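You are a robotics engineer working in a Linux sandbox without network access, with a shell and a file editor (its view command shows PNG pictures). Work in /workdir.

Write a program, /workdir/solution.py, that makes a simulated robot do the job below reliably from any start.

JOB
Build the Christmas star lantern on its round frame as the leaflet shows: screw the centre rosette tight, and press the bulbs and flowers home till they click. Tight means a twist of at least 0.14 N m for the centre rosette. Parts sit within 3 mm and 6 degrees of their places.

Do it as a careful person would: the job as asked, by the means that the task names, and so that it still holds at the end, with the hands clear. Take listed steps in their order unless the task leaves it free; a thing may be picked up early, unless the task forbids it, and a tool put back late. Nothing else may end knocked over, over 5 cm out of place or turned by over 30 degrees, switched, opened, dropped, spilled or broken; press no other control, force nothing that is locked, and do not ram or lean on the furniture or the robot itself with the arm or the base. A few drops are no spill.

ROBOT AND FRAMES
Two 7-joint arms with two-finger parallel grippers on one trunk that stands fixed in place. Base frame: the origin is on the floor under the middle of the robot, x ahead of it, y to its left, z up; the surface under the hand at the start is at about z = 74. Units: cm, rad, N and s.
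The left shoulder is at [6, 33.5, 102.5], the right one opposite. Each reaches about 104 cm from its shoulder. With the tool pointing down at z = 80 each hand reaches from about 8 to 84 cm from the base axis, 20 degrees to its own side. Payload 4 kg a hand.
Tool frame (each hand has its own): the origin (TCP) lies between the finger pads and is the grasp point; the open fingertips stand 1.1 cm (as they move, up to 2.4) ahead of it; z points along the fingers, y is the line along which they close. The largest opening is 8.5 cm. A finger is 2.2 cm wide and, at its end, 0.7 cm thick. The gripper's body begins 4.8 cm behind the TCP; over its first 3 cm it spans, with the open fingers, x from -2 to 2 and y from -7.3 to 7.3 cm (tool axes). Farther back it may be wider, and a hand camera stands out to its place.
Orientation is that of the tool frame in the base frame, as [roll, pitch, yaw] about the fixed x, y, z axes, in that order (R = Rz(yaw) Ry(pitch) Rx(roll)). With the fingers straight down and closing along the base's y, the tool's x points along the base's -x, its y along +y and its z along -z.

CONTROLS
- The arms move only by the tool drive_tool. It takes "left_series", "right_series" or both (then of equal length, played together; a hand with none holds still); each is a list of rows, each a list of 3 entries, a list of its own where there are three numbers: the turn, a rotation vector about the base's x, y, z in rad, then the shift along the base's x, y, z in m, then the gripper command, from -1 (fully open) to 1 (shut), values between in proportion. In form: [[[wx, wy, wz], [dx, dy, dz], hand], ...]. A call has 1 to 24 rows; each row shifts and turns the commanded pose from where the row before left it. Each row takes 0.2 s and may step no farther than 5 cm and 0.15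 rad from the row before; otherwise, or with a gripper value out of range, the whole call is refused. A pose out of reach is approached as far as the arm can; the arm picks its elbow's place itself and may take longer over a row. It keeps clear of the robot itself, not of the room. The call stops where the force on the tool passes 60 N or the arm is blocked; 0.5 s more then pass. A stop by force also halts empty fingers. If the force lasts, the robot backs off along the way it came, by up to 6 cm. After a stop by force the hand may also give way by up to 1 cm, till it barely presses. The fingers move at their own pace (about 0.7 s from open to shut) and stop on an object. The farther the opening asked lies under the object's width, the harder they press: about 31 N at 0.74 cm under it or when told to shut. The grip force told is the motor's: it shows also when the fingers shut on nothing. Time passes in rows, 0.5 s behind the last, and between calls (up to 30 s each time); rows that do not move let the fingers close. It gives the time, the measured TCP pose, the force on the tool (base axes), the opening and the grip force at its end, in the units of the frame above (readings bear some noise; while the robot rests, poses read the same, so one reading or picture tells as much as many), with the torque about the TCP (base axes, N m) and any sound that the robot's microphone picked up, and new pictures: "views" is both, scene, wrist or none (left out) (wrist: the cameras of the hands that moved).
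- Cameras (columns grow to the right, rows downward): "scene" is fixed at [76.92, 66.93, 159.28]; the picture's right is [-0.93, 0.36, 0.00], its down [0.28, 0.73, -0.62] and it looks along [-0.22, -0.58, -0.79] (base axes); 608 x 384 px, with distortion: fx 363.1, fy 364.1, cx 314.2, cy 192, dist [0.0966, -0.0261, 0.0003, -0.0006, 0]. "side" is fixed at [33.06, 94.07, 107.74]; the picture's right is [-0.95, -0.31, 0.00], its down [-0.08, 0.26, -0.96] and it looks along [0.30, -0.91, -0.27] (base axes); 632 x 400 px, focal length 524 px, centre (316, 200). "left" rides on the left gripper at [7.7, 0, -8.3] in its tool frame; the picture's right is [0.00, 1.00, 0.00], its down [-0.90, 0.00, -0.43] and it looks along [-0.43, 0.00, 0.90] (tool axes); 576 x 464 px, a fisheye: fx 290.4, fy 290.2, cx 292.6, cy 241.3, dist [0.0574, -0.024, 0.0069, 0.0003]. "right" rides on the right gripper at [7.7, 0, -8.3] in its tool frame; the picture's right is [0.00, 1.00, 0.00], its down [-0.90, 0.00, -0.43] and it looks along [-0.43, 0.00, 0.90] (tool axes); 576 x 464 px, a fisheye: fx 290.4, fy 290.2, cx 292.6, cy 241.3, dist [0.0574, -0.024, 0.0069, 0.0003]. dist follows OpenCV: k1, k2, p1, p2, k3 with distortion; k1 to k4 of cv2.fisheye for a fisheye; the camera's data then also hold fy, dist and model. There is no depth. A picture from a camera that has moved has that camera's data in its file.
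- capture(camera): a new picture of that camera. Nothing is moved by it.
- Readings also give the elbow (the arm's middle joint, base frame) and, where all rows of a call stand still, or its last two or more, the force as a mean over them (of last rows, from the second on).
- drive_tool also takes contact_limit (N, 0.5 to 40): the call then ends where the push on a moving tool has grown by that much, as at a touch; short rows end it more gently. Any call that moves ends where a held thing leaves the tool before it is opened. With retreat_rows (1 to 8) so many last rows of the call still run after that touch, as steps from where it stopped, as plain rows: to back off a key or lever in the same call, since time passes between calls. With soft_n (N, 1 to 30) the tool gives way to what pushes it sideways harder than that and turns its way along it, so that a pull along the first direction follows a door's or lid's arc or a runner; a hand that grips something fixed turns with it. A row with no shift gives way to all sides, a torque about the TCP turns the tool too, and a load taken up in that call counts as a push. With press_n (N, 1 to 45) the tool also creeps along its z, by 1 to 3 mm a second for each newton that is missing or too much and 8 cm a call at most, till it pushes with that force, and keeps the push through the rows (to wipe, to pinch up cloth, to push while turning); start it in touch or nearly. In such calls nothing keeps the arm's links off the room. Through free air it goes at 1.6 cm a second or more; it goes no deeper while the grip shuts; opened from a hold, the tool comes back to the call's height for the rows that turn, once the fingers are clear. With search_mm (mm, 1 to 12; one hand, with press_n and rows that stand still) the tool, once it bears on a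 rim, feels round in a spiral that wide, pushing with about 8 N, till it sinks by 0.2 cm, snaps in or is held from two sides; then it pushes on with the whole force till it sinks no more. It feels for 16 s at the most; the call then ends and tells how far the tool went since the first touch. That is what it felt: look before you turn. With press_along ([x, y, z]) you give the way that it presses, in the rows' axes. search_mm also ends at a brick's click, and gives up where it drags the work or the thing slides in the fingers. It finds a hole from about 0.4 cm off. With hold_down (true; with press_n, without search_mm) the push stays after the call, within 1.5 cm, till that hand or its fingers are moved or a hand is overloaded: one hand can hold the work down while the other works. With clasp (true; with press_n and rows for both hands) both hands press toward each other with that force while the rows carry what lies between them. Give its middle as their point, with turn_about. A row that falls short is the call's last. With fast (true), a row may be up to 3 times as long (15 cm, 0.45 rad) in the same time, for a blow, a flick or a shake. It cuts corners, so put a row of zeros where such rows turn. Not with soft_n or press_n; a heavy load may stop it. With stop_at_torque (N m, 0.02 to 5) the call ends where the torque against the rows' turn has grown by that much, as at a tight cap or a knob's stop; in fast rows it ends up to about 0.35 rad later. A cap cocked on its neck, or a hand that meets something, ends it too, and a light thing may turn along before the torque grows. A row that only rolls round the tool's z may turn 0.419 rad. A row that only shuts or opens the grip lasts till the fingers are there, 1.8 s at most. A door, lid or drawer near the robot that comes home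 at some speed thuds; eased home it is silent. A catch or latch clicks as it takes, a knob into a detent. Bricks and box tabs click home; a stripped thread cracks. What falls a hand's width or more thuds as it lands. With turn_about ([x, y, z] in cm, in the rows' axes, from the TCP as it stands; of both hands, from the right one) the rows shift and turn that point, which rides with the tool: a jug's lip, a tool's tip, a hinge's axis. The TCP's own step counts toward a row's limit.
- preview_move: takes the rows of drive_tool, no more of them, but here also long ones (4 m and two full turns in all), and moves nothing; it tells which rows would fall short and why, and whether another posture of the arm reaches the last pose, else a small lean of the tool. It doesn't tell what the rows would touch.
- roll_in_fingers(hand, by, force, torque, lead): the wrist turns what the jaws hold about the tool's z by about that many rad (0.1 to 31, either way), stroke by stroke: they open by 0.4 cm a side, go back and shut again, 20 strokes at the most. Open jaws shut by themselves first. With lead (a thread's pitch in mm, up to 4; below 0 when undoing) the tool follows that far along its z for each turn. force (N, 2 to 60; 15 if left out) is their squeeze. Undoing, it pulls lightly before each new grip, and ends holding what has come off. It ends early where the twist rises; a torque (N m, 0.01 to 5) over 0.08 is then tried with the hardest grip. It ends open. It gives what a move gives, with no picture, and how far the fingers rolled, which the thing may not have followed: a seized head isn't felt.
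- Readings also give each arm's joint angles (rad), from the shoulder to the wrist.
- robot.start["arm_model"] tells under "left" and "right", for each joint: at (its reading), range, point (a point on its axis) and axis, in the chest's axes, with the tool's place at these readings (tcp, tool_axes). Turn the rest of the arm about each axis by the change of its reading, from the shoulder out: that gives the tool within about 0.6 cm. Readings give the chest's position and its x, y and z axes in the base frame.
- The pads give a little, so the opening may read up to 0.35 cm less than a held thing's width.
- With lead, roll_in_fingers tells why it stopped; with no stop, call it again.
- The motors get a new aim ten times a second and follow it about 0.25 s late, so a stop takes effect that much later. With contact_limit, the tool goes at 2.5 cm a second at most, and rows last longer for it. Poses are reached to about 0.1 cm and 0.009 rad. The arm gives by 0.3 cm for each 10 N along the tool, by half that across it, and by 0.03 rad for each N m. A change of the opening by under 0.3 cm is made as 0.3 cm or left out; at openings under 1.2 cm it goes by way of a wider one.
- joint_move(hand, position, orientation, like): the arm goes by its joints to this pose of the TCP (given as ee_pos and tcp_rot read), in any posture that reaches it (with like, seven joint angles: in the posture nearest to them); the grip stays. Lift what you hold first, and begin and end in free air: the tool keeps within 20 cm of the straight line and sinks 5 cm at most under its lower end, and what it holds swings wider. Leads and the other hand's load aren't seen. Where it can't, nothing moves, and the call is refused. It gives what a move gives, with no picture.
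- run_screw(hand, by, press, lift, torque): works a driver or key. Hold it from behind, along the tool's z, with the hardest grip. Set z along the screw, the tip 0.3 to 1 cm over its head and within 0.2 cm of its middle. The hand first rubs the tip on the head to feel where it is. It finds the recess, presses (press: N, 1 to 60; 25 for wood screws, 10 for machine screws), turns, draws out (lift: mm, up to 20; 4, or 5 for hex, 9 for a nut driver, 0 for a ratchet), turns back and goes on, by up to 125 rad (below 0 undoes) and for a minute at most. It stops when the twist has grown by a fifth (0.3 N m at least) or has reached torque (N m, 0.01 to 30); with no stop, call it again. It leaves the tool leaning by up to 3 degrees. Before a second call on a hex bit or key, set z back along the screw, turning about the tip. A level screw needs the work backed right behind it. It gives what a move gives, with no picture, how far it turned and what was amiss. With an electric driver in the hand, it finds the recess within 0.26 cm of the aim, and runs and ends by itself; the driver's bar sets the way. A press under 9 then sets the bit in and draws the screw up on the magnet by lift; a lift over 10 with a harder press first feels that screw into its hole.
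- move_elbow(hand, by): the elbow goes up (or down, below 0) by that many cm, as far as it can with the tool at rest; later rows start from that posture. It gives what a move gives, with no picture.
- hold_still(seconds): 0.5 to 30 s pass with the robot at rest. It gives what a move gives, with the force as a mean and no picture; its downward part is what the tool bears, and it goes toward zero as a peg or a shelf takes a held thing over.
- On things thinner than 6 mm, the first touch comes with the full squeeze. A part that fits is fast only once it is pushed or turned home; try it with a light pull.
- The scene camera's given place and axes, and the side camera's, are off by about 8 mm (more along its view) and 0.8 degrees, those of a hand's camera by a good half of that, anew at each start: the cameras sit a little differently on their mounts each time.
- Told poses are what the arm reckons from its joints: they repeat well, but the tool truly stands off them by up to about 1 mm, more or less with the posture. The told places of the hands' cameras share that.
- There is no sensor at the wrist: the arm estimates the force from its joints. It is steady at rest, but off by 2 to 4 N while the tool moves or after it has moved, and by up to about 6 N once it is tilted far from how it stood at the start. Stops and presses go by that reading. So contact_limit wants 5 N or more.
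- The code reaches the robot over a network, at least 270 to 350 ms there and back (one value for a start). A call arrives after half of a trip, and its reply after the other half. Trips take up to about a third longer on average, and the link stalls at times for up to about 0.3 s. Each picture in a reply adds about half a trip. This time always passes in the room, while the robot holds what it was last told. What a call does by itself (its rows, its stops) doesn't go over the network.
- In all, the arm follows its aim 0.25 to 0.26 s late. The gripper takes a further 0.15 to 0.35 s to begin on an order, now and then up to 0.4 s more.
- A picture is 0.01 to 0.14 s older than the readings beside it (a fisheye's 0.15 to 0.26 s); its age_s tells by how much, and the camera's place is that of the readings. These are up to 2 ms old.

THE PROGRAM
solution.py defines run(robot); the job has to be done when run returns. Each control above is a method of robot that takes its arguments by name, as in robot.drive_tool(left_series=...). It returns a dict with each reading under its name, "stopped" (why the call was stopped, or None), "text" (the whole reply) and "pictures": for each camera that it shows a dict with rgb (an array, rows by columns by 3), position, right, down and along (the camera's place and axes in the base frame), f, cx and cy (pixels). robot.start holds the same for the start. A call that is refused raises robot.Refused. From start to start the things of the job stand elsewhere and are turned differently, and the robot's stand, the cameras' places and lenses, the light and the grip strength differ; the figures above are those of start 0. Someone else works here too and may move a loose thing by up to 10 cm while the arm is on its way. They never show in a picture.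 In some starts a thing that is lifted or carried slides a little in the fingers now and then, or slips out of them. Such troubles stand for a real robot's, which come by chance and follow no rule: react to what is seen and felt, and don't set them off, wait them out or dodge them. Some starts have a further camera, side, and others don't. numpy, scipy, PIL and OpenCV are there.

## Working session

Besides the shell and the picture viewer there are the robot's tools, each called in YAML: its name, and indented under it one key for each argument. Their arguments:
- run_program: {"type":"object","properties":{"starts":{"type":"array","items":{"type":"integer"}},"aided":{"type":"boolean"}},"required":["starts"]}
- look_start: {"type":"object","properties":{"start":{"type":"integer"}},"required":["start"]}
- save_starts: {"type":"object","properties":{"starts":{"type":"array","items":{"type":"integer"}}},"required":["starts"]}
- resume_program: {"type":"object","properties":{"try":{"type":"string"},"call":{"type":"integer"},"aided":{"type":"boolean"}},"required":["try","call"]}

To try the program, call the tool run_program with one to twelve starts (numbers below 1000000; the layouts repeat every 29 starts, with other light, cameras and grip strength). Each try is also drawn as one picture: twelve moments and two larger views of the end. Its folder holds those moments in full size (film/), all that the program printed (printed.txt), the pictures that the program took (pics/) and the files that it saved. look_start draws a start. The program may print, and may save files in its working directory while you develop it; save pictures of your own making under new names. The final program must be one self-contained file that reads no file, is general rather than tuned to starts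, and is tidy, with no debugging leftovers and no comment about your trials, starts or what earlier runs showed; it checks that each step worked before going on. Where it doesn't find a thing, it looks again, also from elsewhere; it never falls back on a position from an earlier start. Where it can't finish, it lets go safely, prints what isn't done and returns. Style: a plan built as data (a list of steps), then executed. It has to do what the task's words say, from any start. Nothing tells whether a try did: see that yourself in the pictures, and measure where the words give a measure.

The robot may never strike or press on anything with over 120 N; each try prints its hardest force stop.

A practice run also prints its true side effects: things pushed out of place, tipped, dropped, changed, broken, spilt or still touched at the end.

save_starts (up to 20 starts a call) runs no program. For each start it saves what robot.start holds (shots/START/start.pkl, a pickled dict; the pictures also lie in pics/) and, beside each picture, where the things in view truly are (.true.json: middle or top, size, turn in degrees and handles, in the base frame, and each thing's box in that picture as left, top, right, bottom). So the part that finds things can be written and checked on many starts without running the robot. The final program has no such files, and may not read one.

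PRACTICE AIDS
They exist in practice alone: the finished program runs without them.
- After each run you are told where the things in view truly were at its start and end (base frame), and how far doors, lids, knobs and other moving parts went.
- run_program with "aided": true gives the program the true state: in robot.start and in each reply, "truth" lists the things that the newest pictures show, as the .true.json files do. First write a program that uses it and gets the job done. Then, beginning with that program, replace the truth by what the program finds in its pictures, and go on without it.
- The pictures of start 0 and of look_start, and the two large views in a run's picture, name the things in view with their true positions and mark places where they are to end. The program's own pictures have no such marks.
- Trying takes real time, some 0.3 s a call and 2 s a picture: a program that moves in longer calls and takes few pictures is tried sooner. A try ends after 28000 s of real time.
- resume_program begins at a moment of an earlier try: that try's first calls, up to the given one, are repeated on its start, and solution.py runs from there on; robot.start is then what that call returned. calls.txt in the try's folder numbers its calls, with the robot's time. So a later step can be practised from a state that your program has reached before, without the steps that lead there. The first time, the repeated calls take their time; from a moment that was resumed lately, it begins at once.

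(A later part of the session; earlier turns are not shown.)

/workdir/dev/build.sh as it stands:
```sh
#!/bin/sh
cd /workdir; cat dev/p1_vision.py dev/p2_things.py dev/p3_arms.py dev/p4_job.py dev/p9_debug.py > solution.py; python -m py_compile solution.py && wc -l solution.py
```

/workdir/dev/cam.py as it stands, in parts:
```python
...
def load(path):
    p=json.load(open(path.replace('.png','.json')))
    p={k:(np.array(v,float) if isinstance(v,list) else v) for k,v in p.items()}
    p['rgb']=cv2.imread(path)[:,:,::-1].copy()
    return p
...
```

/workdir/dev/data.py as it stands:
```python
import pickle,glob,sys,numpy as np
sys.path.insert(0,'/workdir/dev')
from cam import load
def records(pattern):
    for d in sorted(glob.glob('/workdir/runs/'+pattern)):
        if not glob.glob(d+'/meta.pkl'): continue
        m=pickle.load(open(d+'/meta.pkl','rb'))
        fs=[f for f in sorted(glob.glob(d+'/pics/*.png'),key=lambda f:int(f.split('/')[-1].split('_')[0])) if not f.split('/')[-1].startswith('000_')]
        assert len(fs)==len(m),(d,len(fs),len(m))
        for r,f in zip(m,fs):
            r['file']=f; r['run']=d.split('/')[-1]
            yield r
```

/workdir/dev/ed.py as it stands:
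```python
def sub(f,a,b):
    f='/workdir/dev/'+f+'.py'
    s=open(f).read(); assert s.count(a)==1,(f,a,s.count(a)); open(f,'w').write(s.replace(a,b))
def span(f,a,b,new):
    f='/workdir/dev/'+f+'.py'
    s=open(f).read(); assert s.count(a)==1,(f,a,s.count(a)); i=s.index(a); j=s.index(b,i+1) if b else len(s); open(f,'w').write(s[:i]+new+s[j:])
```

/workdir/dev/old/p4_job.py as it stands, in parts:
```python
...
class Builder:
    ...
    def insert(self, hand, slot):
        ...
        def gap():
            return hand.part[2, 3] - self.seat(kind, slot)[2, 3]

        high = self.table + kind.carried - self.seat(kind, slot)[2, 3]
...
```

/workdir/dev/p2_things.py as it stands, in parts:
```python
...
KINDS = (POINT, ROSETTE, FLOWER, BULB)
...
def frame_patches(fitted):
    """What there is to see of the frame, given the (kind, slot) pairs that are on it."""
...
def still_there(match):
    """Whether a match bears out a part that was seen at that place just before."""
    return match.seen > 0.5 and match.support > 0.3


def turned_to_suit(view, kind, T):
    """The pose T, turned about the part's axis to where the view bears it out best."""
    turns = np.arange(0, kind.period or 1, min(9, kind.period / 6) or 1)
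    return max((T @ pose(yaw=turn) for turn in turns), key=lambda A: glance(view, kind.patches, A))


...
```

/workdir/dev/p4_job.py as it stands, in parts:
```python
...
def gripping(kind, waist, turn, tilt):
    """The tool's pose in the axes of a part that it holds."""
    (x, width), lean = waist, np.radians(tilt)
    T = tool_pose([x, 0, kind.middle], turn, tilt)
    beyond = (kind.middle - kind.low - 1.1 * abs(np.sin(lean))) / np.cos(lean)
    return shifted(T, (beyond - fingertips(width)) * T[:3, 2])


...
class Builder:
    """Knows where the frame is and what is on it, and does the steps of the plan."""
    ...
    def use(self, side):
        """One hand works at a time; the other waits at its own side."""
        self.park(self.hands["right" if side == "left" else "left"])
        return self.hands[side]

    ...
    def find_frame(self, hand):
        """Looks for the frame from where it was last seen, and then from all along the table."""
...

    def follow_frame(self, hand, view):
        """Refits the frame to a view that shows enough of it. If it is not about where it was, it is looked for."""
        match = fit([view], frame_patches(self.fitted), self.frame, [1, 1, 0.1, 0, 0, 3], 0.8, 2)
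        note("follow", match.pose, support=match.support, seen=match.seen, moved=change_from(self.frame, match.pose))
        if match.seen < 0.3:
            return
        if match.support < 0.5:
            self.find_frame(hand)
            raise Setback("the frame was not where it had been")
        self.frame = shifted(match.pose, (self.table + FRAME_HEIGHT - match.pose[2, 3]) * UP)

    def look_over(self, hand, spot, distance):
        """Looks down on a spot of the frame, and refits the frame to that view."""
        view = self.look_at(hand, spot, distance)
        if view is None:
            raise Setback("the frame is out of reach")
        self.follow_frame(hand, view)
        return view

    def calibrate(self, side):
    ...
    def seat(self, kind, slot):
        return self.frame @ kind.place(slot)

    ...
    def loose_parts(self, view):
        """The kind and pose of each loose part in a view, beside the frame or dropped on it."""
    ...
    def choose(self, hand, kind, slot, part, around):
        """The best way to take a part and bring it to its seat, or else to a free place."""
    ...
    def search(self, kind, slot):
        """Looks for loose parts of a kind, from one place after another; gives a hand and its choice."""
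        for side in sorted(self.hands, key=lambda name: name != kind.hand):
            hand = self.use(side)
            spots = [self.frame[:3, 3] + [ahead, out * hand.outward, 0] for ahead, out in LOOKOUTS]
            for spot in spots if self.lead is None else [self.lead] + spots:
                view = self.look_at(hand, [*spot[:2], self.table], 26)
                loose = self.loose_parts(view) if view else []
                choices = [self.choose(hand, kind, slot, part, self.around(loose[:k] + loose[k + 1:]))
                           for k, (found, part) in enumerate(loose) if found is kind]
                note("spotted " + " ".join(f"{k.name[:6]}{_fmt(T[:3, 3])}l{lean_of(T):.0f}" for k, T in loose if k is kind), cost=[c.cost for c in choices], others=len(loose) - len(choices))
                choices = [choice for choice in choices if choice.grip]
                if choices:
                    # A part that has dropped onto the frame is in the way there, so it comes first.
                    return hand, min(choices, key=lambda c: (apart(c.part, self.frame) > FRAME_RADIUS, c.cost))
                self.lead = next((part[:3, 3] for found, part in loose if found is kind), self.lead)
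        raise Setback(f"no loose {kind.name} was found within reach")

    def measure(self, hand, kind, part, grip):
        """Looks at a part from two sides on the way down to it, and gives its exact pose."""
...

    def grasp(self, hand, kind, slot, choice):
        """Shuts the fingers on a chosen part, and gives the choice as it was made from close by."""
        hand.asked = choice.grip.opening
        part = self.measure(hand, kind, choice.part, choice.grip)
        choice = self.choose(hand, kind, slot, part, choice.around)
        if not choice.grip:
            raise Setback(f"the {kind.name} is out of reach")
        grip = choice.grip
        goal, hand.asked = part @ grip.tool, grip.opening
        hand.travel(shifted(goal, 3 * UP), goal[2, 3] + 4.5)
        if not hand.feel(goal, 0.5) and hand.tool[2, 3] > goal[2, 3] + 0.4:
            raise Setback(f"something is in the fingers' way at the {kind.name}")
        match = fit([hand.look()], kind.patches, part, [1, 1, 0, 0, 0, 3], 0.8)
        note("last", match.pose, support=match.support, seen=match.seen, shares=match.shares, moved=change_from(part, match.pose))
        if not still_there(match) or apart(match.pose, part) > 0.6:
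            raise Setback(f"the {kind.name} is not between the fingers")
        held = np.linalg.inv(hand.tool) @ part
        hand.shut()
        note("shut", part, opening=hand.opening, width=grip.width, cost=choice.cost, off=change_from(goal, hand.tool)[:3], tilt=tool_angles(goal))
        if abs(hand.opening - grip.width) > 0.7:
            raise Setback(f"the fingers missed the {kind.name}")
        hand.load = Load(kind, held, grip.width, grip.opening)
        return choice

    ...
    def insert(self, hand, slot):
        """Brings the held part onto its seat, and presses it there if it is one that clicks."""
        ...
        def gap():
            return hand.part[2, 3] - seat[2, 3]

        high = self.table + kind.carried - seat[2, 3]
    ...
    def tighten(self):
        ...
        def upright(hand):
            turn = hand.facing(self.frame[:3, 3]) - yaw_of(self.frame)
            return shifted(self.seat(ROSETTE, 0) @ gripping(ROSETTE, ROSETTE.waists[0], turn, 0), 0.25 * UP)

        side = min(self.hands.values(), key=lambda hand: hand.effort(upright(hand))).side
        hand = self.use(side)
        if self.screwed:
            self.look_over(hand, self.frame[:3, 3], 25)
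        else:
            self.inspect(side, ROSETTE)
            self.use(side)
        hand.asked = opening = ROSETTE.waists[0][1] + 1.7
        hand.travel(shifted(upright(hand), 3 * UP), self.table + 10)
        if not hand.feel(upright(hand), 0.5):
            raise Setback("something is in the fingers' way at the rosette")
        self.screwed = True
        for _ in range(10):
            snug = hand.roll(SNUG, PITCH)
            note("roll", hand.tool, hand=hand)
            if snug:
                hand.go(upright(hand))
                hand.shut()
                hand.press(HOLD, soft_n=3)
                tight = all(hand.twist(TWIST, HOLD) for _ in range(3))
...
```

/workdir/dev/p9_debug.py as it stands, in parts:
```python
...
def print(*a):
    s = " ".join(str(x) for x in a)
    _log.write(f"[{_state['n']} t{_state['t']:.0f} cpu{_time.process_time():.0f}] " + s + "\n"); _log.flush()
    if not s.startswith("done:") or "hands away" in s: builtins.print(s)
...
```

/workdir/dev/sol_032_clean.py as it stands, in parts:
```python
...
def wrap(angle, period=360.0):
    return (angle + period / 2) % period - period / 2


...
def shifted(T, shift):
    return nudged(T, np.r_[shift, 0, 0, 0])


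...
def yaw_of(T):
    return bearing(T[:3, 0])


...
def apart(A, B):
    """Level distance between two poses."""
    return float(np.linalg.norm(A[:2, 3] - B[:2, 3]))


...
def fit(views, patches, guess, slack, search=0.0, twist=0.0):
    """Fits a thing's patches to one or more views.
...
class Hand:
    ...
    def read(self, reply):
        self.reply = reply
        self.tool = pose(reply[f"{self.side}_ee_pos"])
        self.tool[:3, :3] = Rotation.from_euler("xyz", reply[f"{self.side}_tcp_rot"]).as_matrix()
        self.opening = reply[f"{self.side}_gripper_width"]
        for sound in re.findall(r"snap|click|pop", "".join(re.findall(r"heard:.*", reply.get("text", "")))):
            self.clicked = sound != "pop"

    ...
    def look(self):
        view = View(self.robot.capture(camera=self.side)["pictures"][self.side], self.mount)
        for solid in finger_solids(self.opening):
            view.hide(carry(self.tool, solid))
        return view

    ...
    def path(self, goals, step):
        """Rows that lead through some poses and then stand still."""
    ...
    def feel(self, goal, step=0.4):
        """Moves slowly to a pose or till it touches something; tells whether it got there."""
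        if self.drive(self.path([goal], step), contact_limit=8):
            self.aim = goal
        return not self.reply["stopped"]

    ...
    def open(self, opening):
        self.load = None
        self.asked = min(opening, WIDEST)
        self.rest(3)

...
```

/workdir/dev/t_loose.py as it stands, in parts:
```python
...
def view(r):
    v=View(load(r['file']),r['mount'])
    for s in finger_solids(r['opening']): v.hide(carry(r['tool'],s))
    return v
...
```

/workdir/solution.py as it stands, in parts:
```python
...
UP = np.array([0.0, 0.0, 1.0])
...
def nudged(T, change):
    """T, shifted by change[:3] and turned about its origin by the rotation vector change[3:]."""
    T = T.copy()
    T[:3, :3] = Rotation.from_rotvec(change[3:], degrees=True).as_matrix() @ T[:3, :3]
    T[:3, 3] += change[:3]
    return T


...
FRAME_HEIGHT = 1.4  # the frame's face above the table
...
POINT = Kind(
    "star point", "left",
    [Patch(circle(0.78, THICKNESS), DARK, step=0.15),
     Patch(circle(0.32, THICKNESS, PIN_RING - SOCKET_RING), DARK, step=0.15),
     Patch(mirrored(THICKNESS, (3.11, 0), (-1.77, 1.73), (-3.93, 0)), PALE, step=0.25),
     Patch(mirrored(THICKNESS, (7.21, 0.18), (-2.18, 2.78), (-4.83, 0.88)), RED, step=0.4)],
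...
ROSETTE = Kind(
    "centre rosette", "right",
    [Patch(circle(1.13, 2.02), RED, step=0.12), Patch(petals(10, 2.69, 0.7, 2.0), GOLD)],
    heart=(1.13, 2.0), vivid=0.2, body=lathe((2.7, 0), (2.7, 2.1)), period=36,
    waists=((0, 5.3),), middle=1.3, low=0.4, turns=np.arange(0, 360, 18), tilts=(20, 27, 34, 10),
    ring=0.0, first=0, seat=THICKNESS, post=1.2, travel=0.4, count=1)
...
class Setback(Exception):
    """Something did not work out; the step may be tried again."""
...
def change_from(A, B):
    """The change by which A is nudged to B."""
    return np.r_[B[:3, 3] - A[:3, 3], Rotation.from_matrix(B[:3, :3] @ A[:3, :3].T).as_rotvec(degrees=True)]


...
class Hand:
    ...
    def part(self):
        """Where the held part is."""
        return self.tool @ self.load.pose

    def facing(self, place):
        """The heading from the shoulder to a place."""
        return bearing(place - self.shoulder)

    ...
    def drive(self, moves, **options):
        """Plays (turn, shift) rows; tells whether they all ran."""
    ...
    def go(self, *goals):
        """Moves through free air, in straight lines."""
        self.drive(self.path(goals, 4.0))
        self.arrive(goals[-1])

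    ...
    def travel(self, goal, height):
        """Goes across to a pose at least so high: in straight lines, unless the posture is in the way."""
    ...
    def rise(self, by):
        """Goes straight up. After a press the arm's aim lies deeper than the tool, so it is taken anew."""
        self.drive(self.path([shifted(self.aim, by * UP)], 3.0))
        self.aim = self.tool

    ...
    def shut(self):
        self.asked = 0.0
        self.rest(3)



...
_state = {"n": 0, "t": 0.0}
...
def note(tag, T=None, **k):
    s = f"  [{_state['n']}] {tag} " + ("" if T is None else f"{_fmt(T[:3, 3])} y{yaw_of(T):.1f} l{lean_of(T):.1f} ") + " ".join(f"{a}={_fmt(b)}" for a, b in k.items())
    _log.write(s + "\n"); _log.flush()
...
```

```bash
cd /workdir; sed -n 1,30p dev/crops.py; cat > dev/t_look.py <<'E'
import sys,re; sys.path.insert(0,'dev')
from crops import *
from data import records
out=[]; cache={}
K={k.name:k for k in KINDS}
for r in records(sys.argv[1]):
    if r['run'] not in cache: cache[r['run']]={int(m) for m in re.findall(r'\[(\d+)\] spotted',open('runs/'+r['run']+'/log.txt').read())}
    if r['n'] not in cache[r['run']]: continue
    fitted={(K[k],s) for k,s in r['fitted']}
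    v=view(r)
    m=fit([v],frame_patches(fitted),r['frame'],[1,1,0.1,0,0,3],0.8,2)
    bad=fit([v],frame_patches(fitted),shifted(r['frame'],[5,2,0]),[1,1,0.1,0,0,3],0.8,2)
    out.append((len(fitted),m.seen,m.support,apart(m.pose,r['frame']),abs(wrap(yaw_of(m.pose)-yaw_of(r['frame']))),bad.support))
o=np.array(out)
for lo,hi in((0,4),(5,5),(6,10),(11,15)):
    s=o[(o[:,0]>=lo)&(o[:,0]<=hi)]; t=s[s[:,1]>=0.3]
    print(lo,hi,len(s),len(t),'seen',np.percentile(s[:,1],[0,50,100]).round(2),'support',np.percentile(t[:,2],[0,5,50]).round(2) if len(t) else '', 'moved',t[:,3:].max(0).round(2) if len(t) else '')
E
python dev/t_look.py '03[347]*'
```

```text
import sys; sys.path.insert(0,'dev')
from t_loose import *
from PIL import Image
import re
# crops.py TAG RUN:N ...   (pose read from the log line with that tag)
def crop(v,kind,T,label,size=3.5,px=300):
    c=v.project(carry(T,[0,0,kind.heart[1]])); s=v.focal[0]/np.linalg.norm(carry(T,[0,0,kind.heart[1]])-v.eye)*size
    Z=px/2/s; M=np.array([[Z,0,px/2-Z*c[0]],[0,Z,px/2-Z*c[1]]])
    im=cv2.warpAffine(np.asarray(v.picture['rgb']),M,(px,px),flags=cv2.INTER_CUBIC)
    for p in kind.patches:
        for q in v.project(v.outline(p.moved(T))[0]): cv2.circle(im,tuple(np.rint(M@np.r_[q,1]).astype(int)),1,(0,0,255),-1)
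    cv2.putText(im,label,(5,20),0,0.6,(255,255,255),2)
    return im
def logged(pattern,tag):
    for d in sorted(glob.glob('/workdir/runs/'+pattern)):
        R={r['n']:r for r in records(d.split('/')[-1])}
        for l in open(d+'/log.txt'):
            m=re.match(r'  \[(\d+)\] '+tag+r' \[(.*?)\] y(\S+) l(\S+) .*support=(\S+).*shares=\[(.*?)\]',l)
            if m:
                n=len(m.group(6).split()); r=R[int(m.group(1))]
                kind={1:BULB,4:POINT}.get(n) or (FLOWER if ('centre rosette',0) in r['fitted'] and not(tag=='sits' and r['n']<200) else ROSETTE)
                yield r,kind,pose([float(x) for x in m.group(2).split()],float(m.group(3))),float(m.group(5))
def sheet(tiles,n=6):
    while len(tiles)%n: tiles.append(tiles[0]*0)
    Image.fromarray(np.vstack([np.hstack(tiles[i:i+n]) for i in range(0,len(tiles),n)])).save('dev/m1.png')
if __name__=='__main__':
    L=[x for x in logged(sys.argv[1],sys.argv[2]) if x[1].name.endswith(sys.argv[3])]
    L=L[::max(1,len(L)//18)][:18]
    sheet([crop(view(r),k,T,f"{r['run'][9:]} {r['n']} {s}",8 if k is POINT else 3.5) for r,k,T,s in L])
0 4 189 187 seen [0.11 0.65 0.91] support [0.8  0.84 0.91] moved [0.68 1.25 0.24]
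5 5 37 37 seen [0.33 0.7  0.91] support [0.7  0.76 0.83] moved [0.56 1.18 0.45]
6 10 223 223 seen [0.36 0.68 1.  ] support [0.78 0.84 0.91] moved [0.57 1.21 0.42]
11 15 203 203 seen [0.51 0.73 0.95] support [0.83 0.84 0.89] moved [0.6  0.67 0.41]
```

```bash
cd /workdir; python - <<'E'
import sys; sys.path.insert(0,'dev')
from ed import *
span('p4_job','''    def follow_frame(self, hand, view):''','''    def look_over(''','''    def check_frame(self, hand, view):
        """The frame's pose, refitted to a view that shows enough of it. If it has been moved, it is looked for."""
        match = fit([view], frame_patches(self.fitted), self.frame, [1, 1, 0.1, 0, 0, 3], 0.8, 2)
        note("follow", match.pose, support=match.support, seen=match.seen, moved=change_from(self.frame, match.pose))
        if match.seen > 0.3 and match.support < 0.5:
            self.find_frame(hand)
            raise Setback("the frame was not where it had been")
        frame = match.pose if match.seen > 0.3 else self.frame
        return shifted(frame, (self.table + FRAME_HEIGHT - frame[2, 3]) * UP)

''')
s=open('dev/p4_job.py').read()
s=s.replace('self.follow_frame(hand, view)','self.frame = self.check_frame(hand, view)')
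open('dev/p4_job.py','w').write(s)
sub('p4_job','''                loose = self.loose_parts(view) if view else []
''','''                if view is None:
                    continue
                self.check_frame(hand, view)
                loose = self.loose_parts(view)
''')
sub('p4_job','''            return hand.part[2, 3] - seat[2, 3]
''','''            return hand.part[2, 3] - self.seat(kind, slot)[2, 3]
''')
E
cat > dev/p8_drag.py <<'E'

_attempt = Builder.attempt
def _drag(b, d, turn):
    hand = b.use("right")
    t = hand.facing(b.frame[:3, 3]) - yaw_of(b.frame)
    if (ROSETTE, 0) in b.fitted:
        T = shifted(b.seat(ROSETTE, 0) @ gripping(ROSETTE, ROSETTE.waists[0], t, 15), 0.3 * UP)
    else:
        T = b.seat(POINT, 0) @ gripping(POINT, POINT.waists[0], 0, 15)
    hand.asked = 7
    hand.travel(shifted(T, 4 * UP), b.table + 13); hand.go(T); hand.shut()
    hand.drive(hand.path([nudged(T, np.r_[d, 0, 0, 0, turn])], 1.0)); hand.aim = hand.tool
    hand.open(7); hand.rise(9)
    print("DRAGGED", d, turn)
def _att(self, title, action, *a):
    ok = _attempt(self, title, action, *a)
    if "when" not in _state:
        _state["when"] = int(abs(self.robot.start["left_ee_pos"][0] * 100)) % 4
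    when = ["lay star point 3", "screw the rosette tight", "press flower 3 home", "press bulb 2 home"][_state["when"]]
    if title == when:
        print("drag after", title)
        _drag(self, [-9, [1, -2, 2, -1][_state["when"]]], -8)
    return ok
Builder.attempt = _att
E
sh dev/build.sh; cat dev/p8_drag.py >> solution.py; python -m py_compile solution.py; python - <<'E'
import pickle,glob
for s in range(0,29):
    try: p=pickle.load(open(f'/workdir/shots/{s}/start.pkl','rb')); print(s,int(abs(p['left_ee_pos'][0]*100))%4,end='; ')
    except Exception as e: pass
E
```

```text
1375 solution.py
0 0; 1 3; 2 2; 3 0; 4 1; 5 1; 6 1; 7 3; 8 2; 9 3; 10 1; 11 2; 12 0; 13 2; 14 1; 15 0; 16 2; 17 1; 18 2; 19 2; 20 1; 21 1; 22 0; 23 2; 24 0; 25 1; 26 3; 27 1; 28 3; 
```

run_program:
  starts: [0,4,2,7]
  aided: true

```text
start 0: the program ran to its end; ended at 967 s after 502 calls; force stops 0; side effects: none; picture: runs/038_start0/film.png
truly, at the start (base frame, cm): round lantern frame middle [64.5, 4.8, 76.1], turned -88.0 degrees; star point middle [57.4, 46.1, 75.4], turned -90.0 degrees; star point middle [57.9, 37.6, 75.4], turned -87.0 degrees; star point middle [58.4, 29.2, 75.4], turned -84.0 degrees; star point middle [71.3, 42.8, 75.4], turned 90.0 degrees; star point middle [71.8, 34.2, 75.4], turned 93.0 degrees; lantern bulb middle [74.7, -18.7, 77.0], turned -92.0 degrees; shell flower middle [55.7, -19.1, 75.5], turned -92.0 degrees; lantern bulb middle [74.6, -23.2, 77.0], turned -92.0 degrees; shell flower middle [55.5, -27.1, 75.5], turned -92.0 degrees; lantern bulb middle [74.5, -27.7, 77.0], turned -92.0 degrees; shell flower middle [55.2, -35.1, 75.5], turned -92.0 degrees; lantern bulb middle [74.3, -32.2, 77.0], turned -92.0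 degrees; shell flower middle [65.2, -19.4, 75.5], turned -92.0 degrees; lantern bulb middle [74.2, -36.7, 77.0], turned -92.0 degrees; shell flower middle [65.0, -27.4, 75.5], turned -92.0 degrees
truly, at the end (base frame, cm): round lantern frame middle [55.9, 5.9, 76.1], turned -94.0 degrees; star point middle [56.9, -1.5, 76.2], turned -166.0 degrees; star point middle [62.7, 5.4, 76.2], turned -95.0 degrees; star point middle [48.5, 1.8, 76.2], turned 122.0 degrees; star point middle [49.1, 10.9, 76.2], turned 50.0 degrees; star point middle [58.0, 13.1, 76.2], turned -22.0 degrees; lantern bulb middle [56.6, -0.5, 78.2], turned -77.0 degrees; shell flower middle [44.2, 6.7, 76.3], turned -49.0 degrees; lantern bulb middle [49.4, 2.4, 78.2], turned -59.0 degrees; shell flower middle [51.0, -4.1, 76.3], turned -94.0 degrees; lantern bulb middle [49.9, 10.2, 78.2], turned -42.0 degrees; shell flower middle [63.3, -1.0, 76.3], turned -49.0 degrees; lantern bulb middle [57.5, 12.0, 78.2], turned -54.0 degrees; shell flower middle [64.2, 11.7, 76.3], turned -49.0 degrees; lantern bulb middle [61.6, 5.5, 78.2], turned -52.0 degrees; shell flower middle [52.4, 16.4, 76.3], turned -49.0 degrees
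drag after lay star point 3
DRAGGED [-9, 1] -8
lay star point 4: the frame was not where it had been
press flower 1 home: the flower is no longer where it was seen
done: take the hands away

start 4: the program ran to its end; ended at 1009 s after 529 calls; force stops 0; side effects: none; picture: runs/038_start4/film.png
truly, at the start (base frame, cm): round lantern frame middle [59.0, 10.5, 76.1], turned -89.0 degrees; star point middle [53.4, 52.8, 75.4], turned -96.0 degrees; star point middle [52.9, 44.4, 75.4], turned -93.0 degrees; star point middle [52.5, 35.9, 75.4], turned -90.0 degrees; star point middle [66.9, 48.0, 75.4], turned 84.0 degrees; star point middle [66.4, 39.3, 75.4], turned 87.0 degrees; lantern bulb middle [71.5, -11.8, 77.0], turned -92.0 degrees; shell flower middle [52.5, -12.1, 75.5], turned -92.0 degrees; lantern bulb middle [71.3, -16.3, 77.0], turned -92.0 degrees; shell flower middle [52.2, -20.1, 75.5], turned -92.0 degrees; lantern bulb middle [71.2, -20.8, 77.0], turned -92.0 degrees; shell flower middle [51.9, -28.1, 75.5], turned -92.0 degrees; lantern bulb middle [71.0, -25.3, 77.0], turned -92.0 degrees; shell flower middle [62.0, -12.4, 75.5], turned -92.0 degrees; lantern bulb middle [70.8, -29.8, 77.0], turned -92.0 degrees; shell flower middle [61.7, -20.4, 75.5], turned -92.0 degrees
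truly, at the end (base frame, cm): round lantern frame middle [50.3, 8.5, 76.1], turned -97.0 degrees; star point middle [51.0, 1.0, 76.2], turned -169.0 degrees; star point middle [42.7, 4.8, 76.2], turned 119.0 degrees; star point middle [57.1, 7.7, 76.2], turned -97.0 degrees; star point middle [43.7, 13.8, 76.2], turned 47.0 degrees; star point middle [52.6, 15.6, 76.2], turned -25.0 degrees; lantern bulb middle [50.7, 2.1, 78.2], turned -66.0 degrees; shell flower middle [38.7, 9.9, 76.3], turned -97.0 degrees; lantern bulb middle [43.6, 5.4, 78.2], turned -62.0 degrees; shell flower middle [44.9, -1.2, 76.3], turned -96.0 degrees; lantern bulb middle [44.5, 13.1, 78.2], turned -59.0 degrees; shell flower middle [57.3, 1.3, 76.3], turned -97.0 degrees; lantern bulb middle [52.2, 14.6, 78.2], turned -51.0 degrees; shell flower middle [47.3, 19.2, 76.3], turned -52.0 degrees; lantern bulb middle [55.9, 7.8, 78.2], turned -54.0 degrees; shell flower middle [58.8, 13.9, 76.3], turned -52.0 degrees
lay star point 1: the star point slipped from the fingers
drag after screw the rosette tight
DRAGGED [-9, -2] -8
press flower 1 home: the frame was not where it had been
press flower 2 home: the flower is no longer where it was seen
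done: take the hands away

start 2: the program ran to its end; ended at 890 s after 491 calls; force stops 0; side effects: none; picture: runs/038_start2/film.png
truly, at the start (base frame, cm): round lantern frame middle [60.3, 9.7, 76.1], turned -92.0 degrees; star point middle [54.7, 49.0, 75.4], turned -92.0 degrees; star point middle [54.9, 40.6, 75.4], turned -89.0 degrees; star point middle [55.1, 32.1, 75.4], turned -86.0 degrees; star point middle [68.5, 45.2, 75.4], turned 88.0 degrees; star point middle [68.7, 36.6, 75.4], turned 91.0 degrees; lantern bulb middle [71.3, -14.8, 77.0], turned -94.0 degrees; shell flower middle [52.3, -14.7, 75.5], turned -94.0 degrees; lantern bulb middle [71.1, -19.3, 77.0], turned -94.0 degrees; shell flower middle [51.8, -22.7, 75.5], turned -94.0 degrees; lantern bulb middle [70.8, -23.8, 77.0], turned -94.0 degrees; shell flower middle [51.3, -30.7, 75.5], turned -94.0 degrees; lantern bulb middle [70.5, -28.3, 77.0], turned -94.0 degrees; shell flower middle [61.8, -15.3, 75.5], turned -94.0 degrees; lantern bulb middle [70.2, -32.8, 77.0], turned -94.0 degrees; shell flower middle [61.3, -23.3, 75.5], turned -94.0 degrees
truly, at the end (base frame, cm): round lantern frame middle [52.0, 11.0, 76.1], turned -101.0 degrees; star point middle [52.0, 3.4, 76.2], turned -173.0 degrees; star point middle [58.6, 9.6, 76.2], turned -101.0 degrees; star point middle [54.9, 17.9, 76.2], turned -30.0 degrees; star point middle [44.1, 7.8, 76.2], turned 115.0 degrees; star point middle [45.8, 16.8, 76.2], turned 43.0 degrees; lantern bulb middle [51.9, 4.6, 78.2], turned -72.0 degrees; shell flower middle [40.5, 13.2, 76.3], turned -57.0 degrees; lantern bulb middle [45.1, 8.4, 78.2], turned -40.0 degrees; shell flower middle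 [45.8, 1.7, 76.3], turned -101.0 degrees; lantern bulb middle [46.6, 16.0, 78.2], turned -37.0 degrees; shell flower middle [58.4, 3.2, 76.3], turned -101.0 degrees; lantern bulb middle [54.3, 16.9, 78.2], turned -49.0 degrees; shell flower middle [49.8, 21.9, 76.3], turned -101.0 degrees; lantern bulb middle [57.5, 9.8, 78.2], turned -106.0 degrees; shell flower middle [60.9, 15.7, 76.3], turned -56.0 degrees
drag after press flower 3 home
DRAGGED [-9, 2] -8
press flower 4 home: the frame was not where it had been
done: take the hands away

start 7: the program ran to its end; ended at 887 s after 489 calls; force stops 0; side effects: none; picture: runs/038_start7/film.png
truly, at the start (base frame, cm): round lantern frame middle [64.3, 4.4, 76.1], turned -89.0 degrees; star point middle [58.9, 45.3, 75.4], turned -93.0 degrees; star point middle [58.9, 36.8, 75.4], turned -90.0 degrees; star point middle [58.8, 28.4, 75.4], turned -87.0 degrees; star point middle [72.6, 41.1, 75.4], turned 87.0 degrees; star point middle [72.5, 32.5, 75.4], turned 90.0 degrees; lantern bulb middle [77.0, -17.1, 77.0], turned -92.0 degrees; shell flower middle [58.0, -17.5, 75.5], turned -92.0 degrees; lantern bulb middle [76.8, -21.6, 77.0], turned -92.0 degrees; shell flower middle [57.7, -25.4, 75.5], turned -92.0 degrees; lantern bulb middle [76.7, -26.1, 77.0], turned -92.0 degrees; shell flower middle [57.4, -33.4, 75.5], turned -92.0 degrees; lantern bulb middle [76.5, -30.6, 77.0], turned -92.0 degrees; shell flower middle [67.4, -17.8, 75.5], turned -92.0 degrees; lantern bulb middle [76.4, -35.0, 77.0], turned -92.0 degrees; shell flower middle [67.2, -25.8, 75.5], turned -92.0 degrees
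truly, at the end (base frame, cm): round lantern frame middle [55.5, 3.4, 76.1], turned -95.0 degrees; star point middle [56.4, -4.1, 76.2], turned -167.0 degrees; star point middle [62.3, 2.8, 76.2], turned -95.0 degrees; star point middle [48.0, -0.6, 76.2], turned 121.0 degrees; star point middle [48.8, 8.5, 76.2], turned 49.0 degrees; star point middle [57.7, 10.5, 76.2], turned -23.0 degrees; lantern bulb middle [56.1, -3.0, 78.2], turned -77.0 degrees; shell flower middle [43.9, 4.4, 76.3], turned -50.0 degrees; lantern bulb middle [49.0, 0.0, 78.2], turned -74.0 degrees; shell flower middle [50.4, -6.5, 76.3], turned -50.0 degrees; lantern bulb middle [49.6, 7.8, 78.2], turned -43.0 degrees; shell flower middle [62.8, -3.6, 76.3], turned -50.0 degrees; lantern bulb middle [57.2, 9.5, 78.2], turned -55.0 degrees; shell flower middle [52.2, 14.0, 76.3], turned -50.0 degrees; lantern bulb middle [61.2, 2.9, 78.2], turned -67.0 degrees; shell flower middle [63.9, 9.0, 76.3], turned -50.0 degrees
drag after press bulb 2 home
DRAGGED [-9, -1] -8
press bulb 3 home: the frame was not where it had been
done: take the hands away
```

```bash
cd /workdir; python - <<'E'
import sys; sys.path.insert(0,'dev')
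from ed import *
span('p4_job','''    def grasp(self, hand, kind, slot, choice):''','''        held = np.linalg.inv(hand.tool) @ part''','''    def reach_for(self, hand, kind, part, goal):
        """Lowers the open fingers around a part, and looks whether it is still between them."""
        hand.travel(shifted(goal, 3 * UP), goal[2, 3] + 4.5)
        if not hand.feel(goal, 0.5) and hand.tool[2, 3] > goal[2, 3] + 0.4:
            raise Setback(f"something is in the fingers' way at the {kind.name}")
        view = hand.look()
        guess = turned_to_suit(view, kind, part) if kind is ROSETTE else part
        match = fit([view], kind.patches, guess, [1, 1, 0, 0, 0, 3], 0.8)
        note("last", match.pose, support=match.support, seen=match.seen, shares=match.shares, moved=change_from(guess, match.pose))
        if not still_there(match) or apart(match.pose, part) > 0.6:
            raise Setback(f"the {kind.name} is not between the fingers")

    def grasp(self, hand, kind, slot, choice):
        """Shuts the fingers on a chosen part, and gives the choice as it was made from close by."""
        hand.asked = choice.grip.opening
        part = self.measure(hand, kind, choice.part, choice.grip)
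        choice = self.choose(hand, kind, slot, part, choice.around)
        if not choice.grip:
            raise Setback(f"the {kind.name} is out of reach")
        grip = choice.grip
        goal, hand.asked = part @ grip.tool, grip.opening
        self.reach_for(hand, kind, part, goal)
''')
span('p4_job','''        hand.travel(shifted(upright(hand), 3 * UP), self.table + 10)''','''        self.screwed = True''','''        self.reach_for(hand, ROSETTE, shifted(self.seat(ROSETTE, 0), ROSETTE.travel / 2 * UP), upright(hand))
''')
E
sh dev/build.sh
```

```text
1379 solution.py
```

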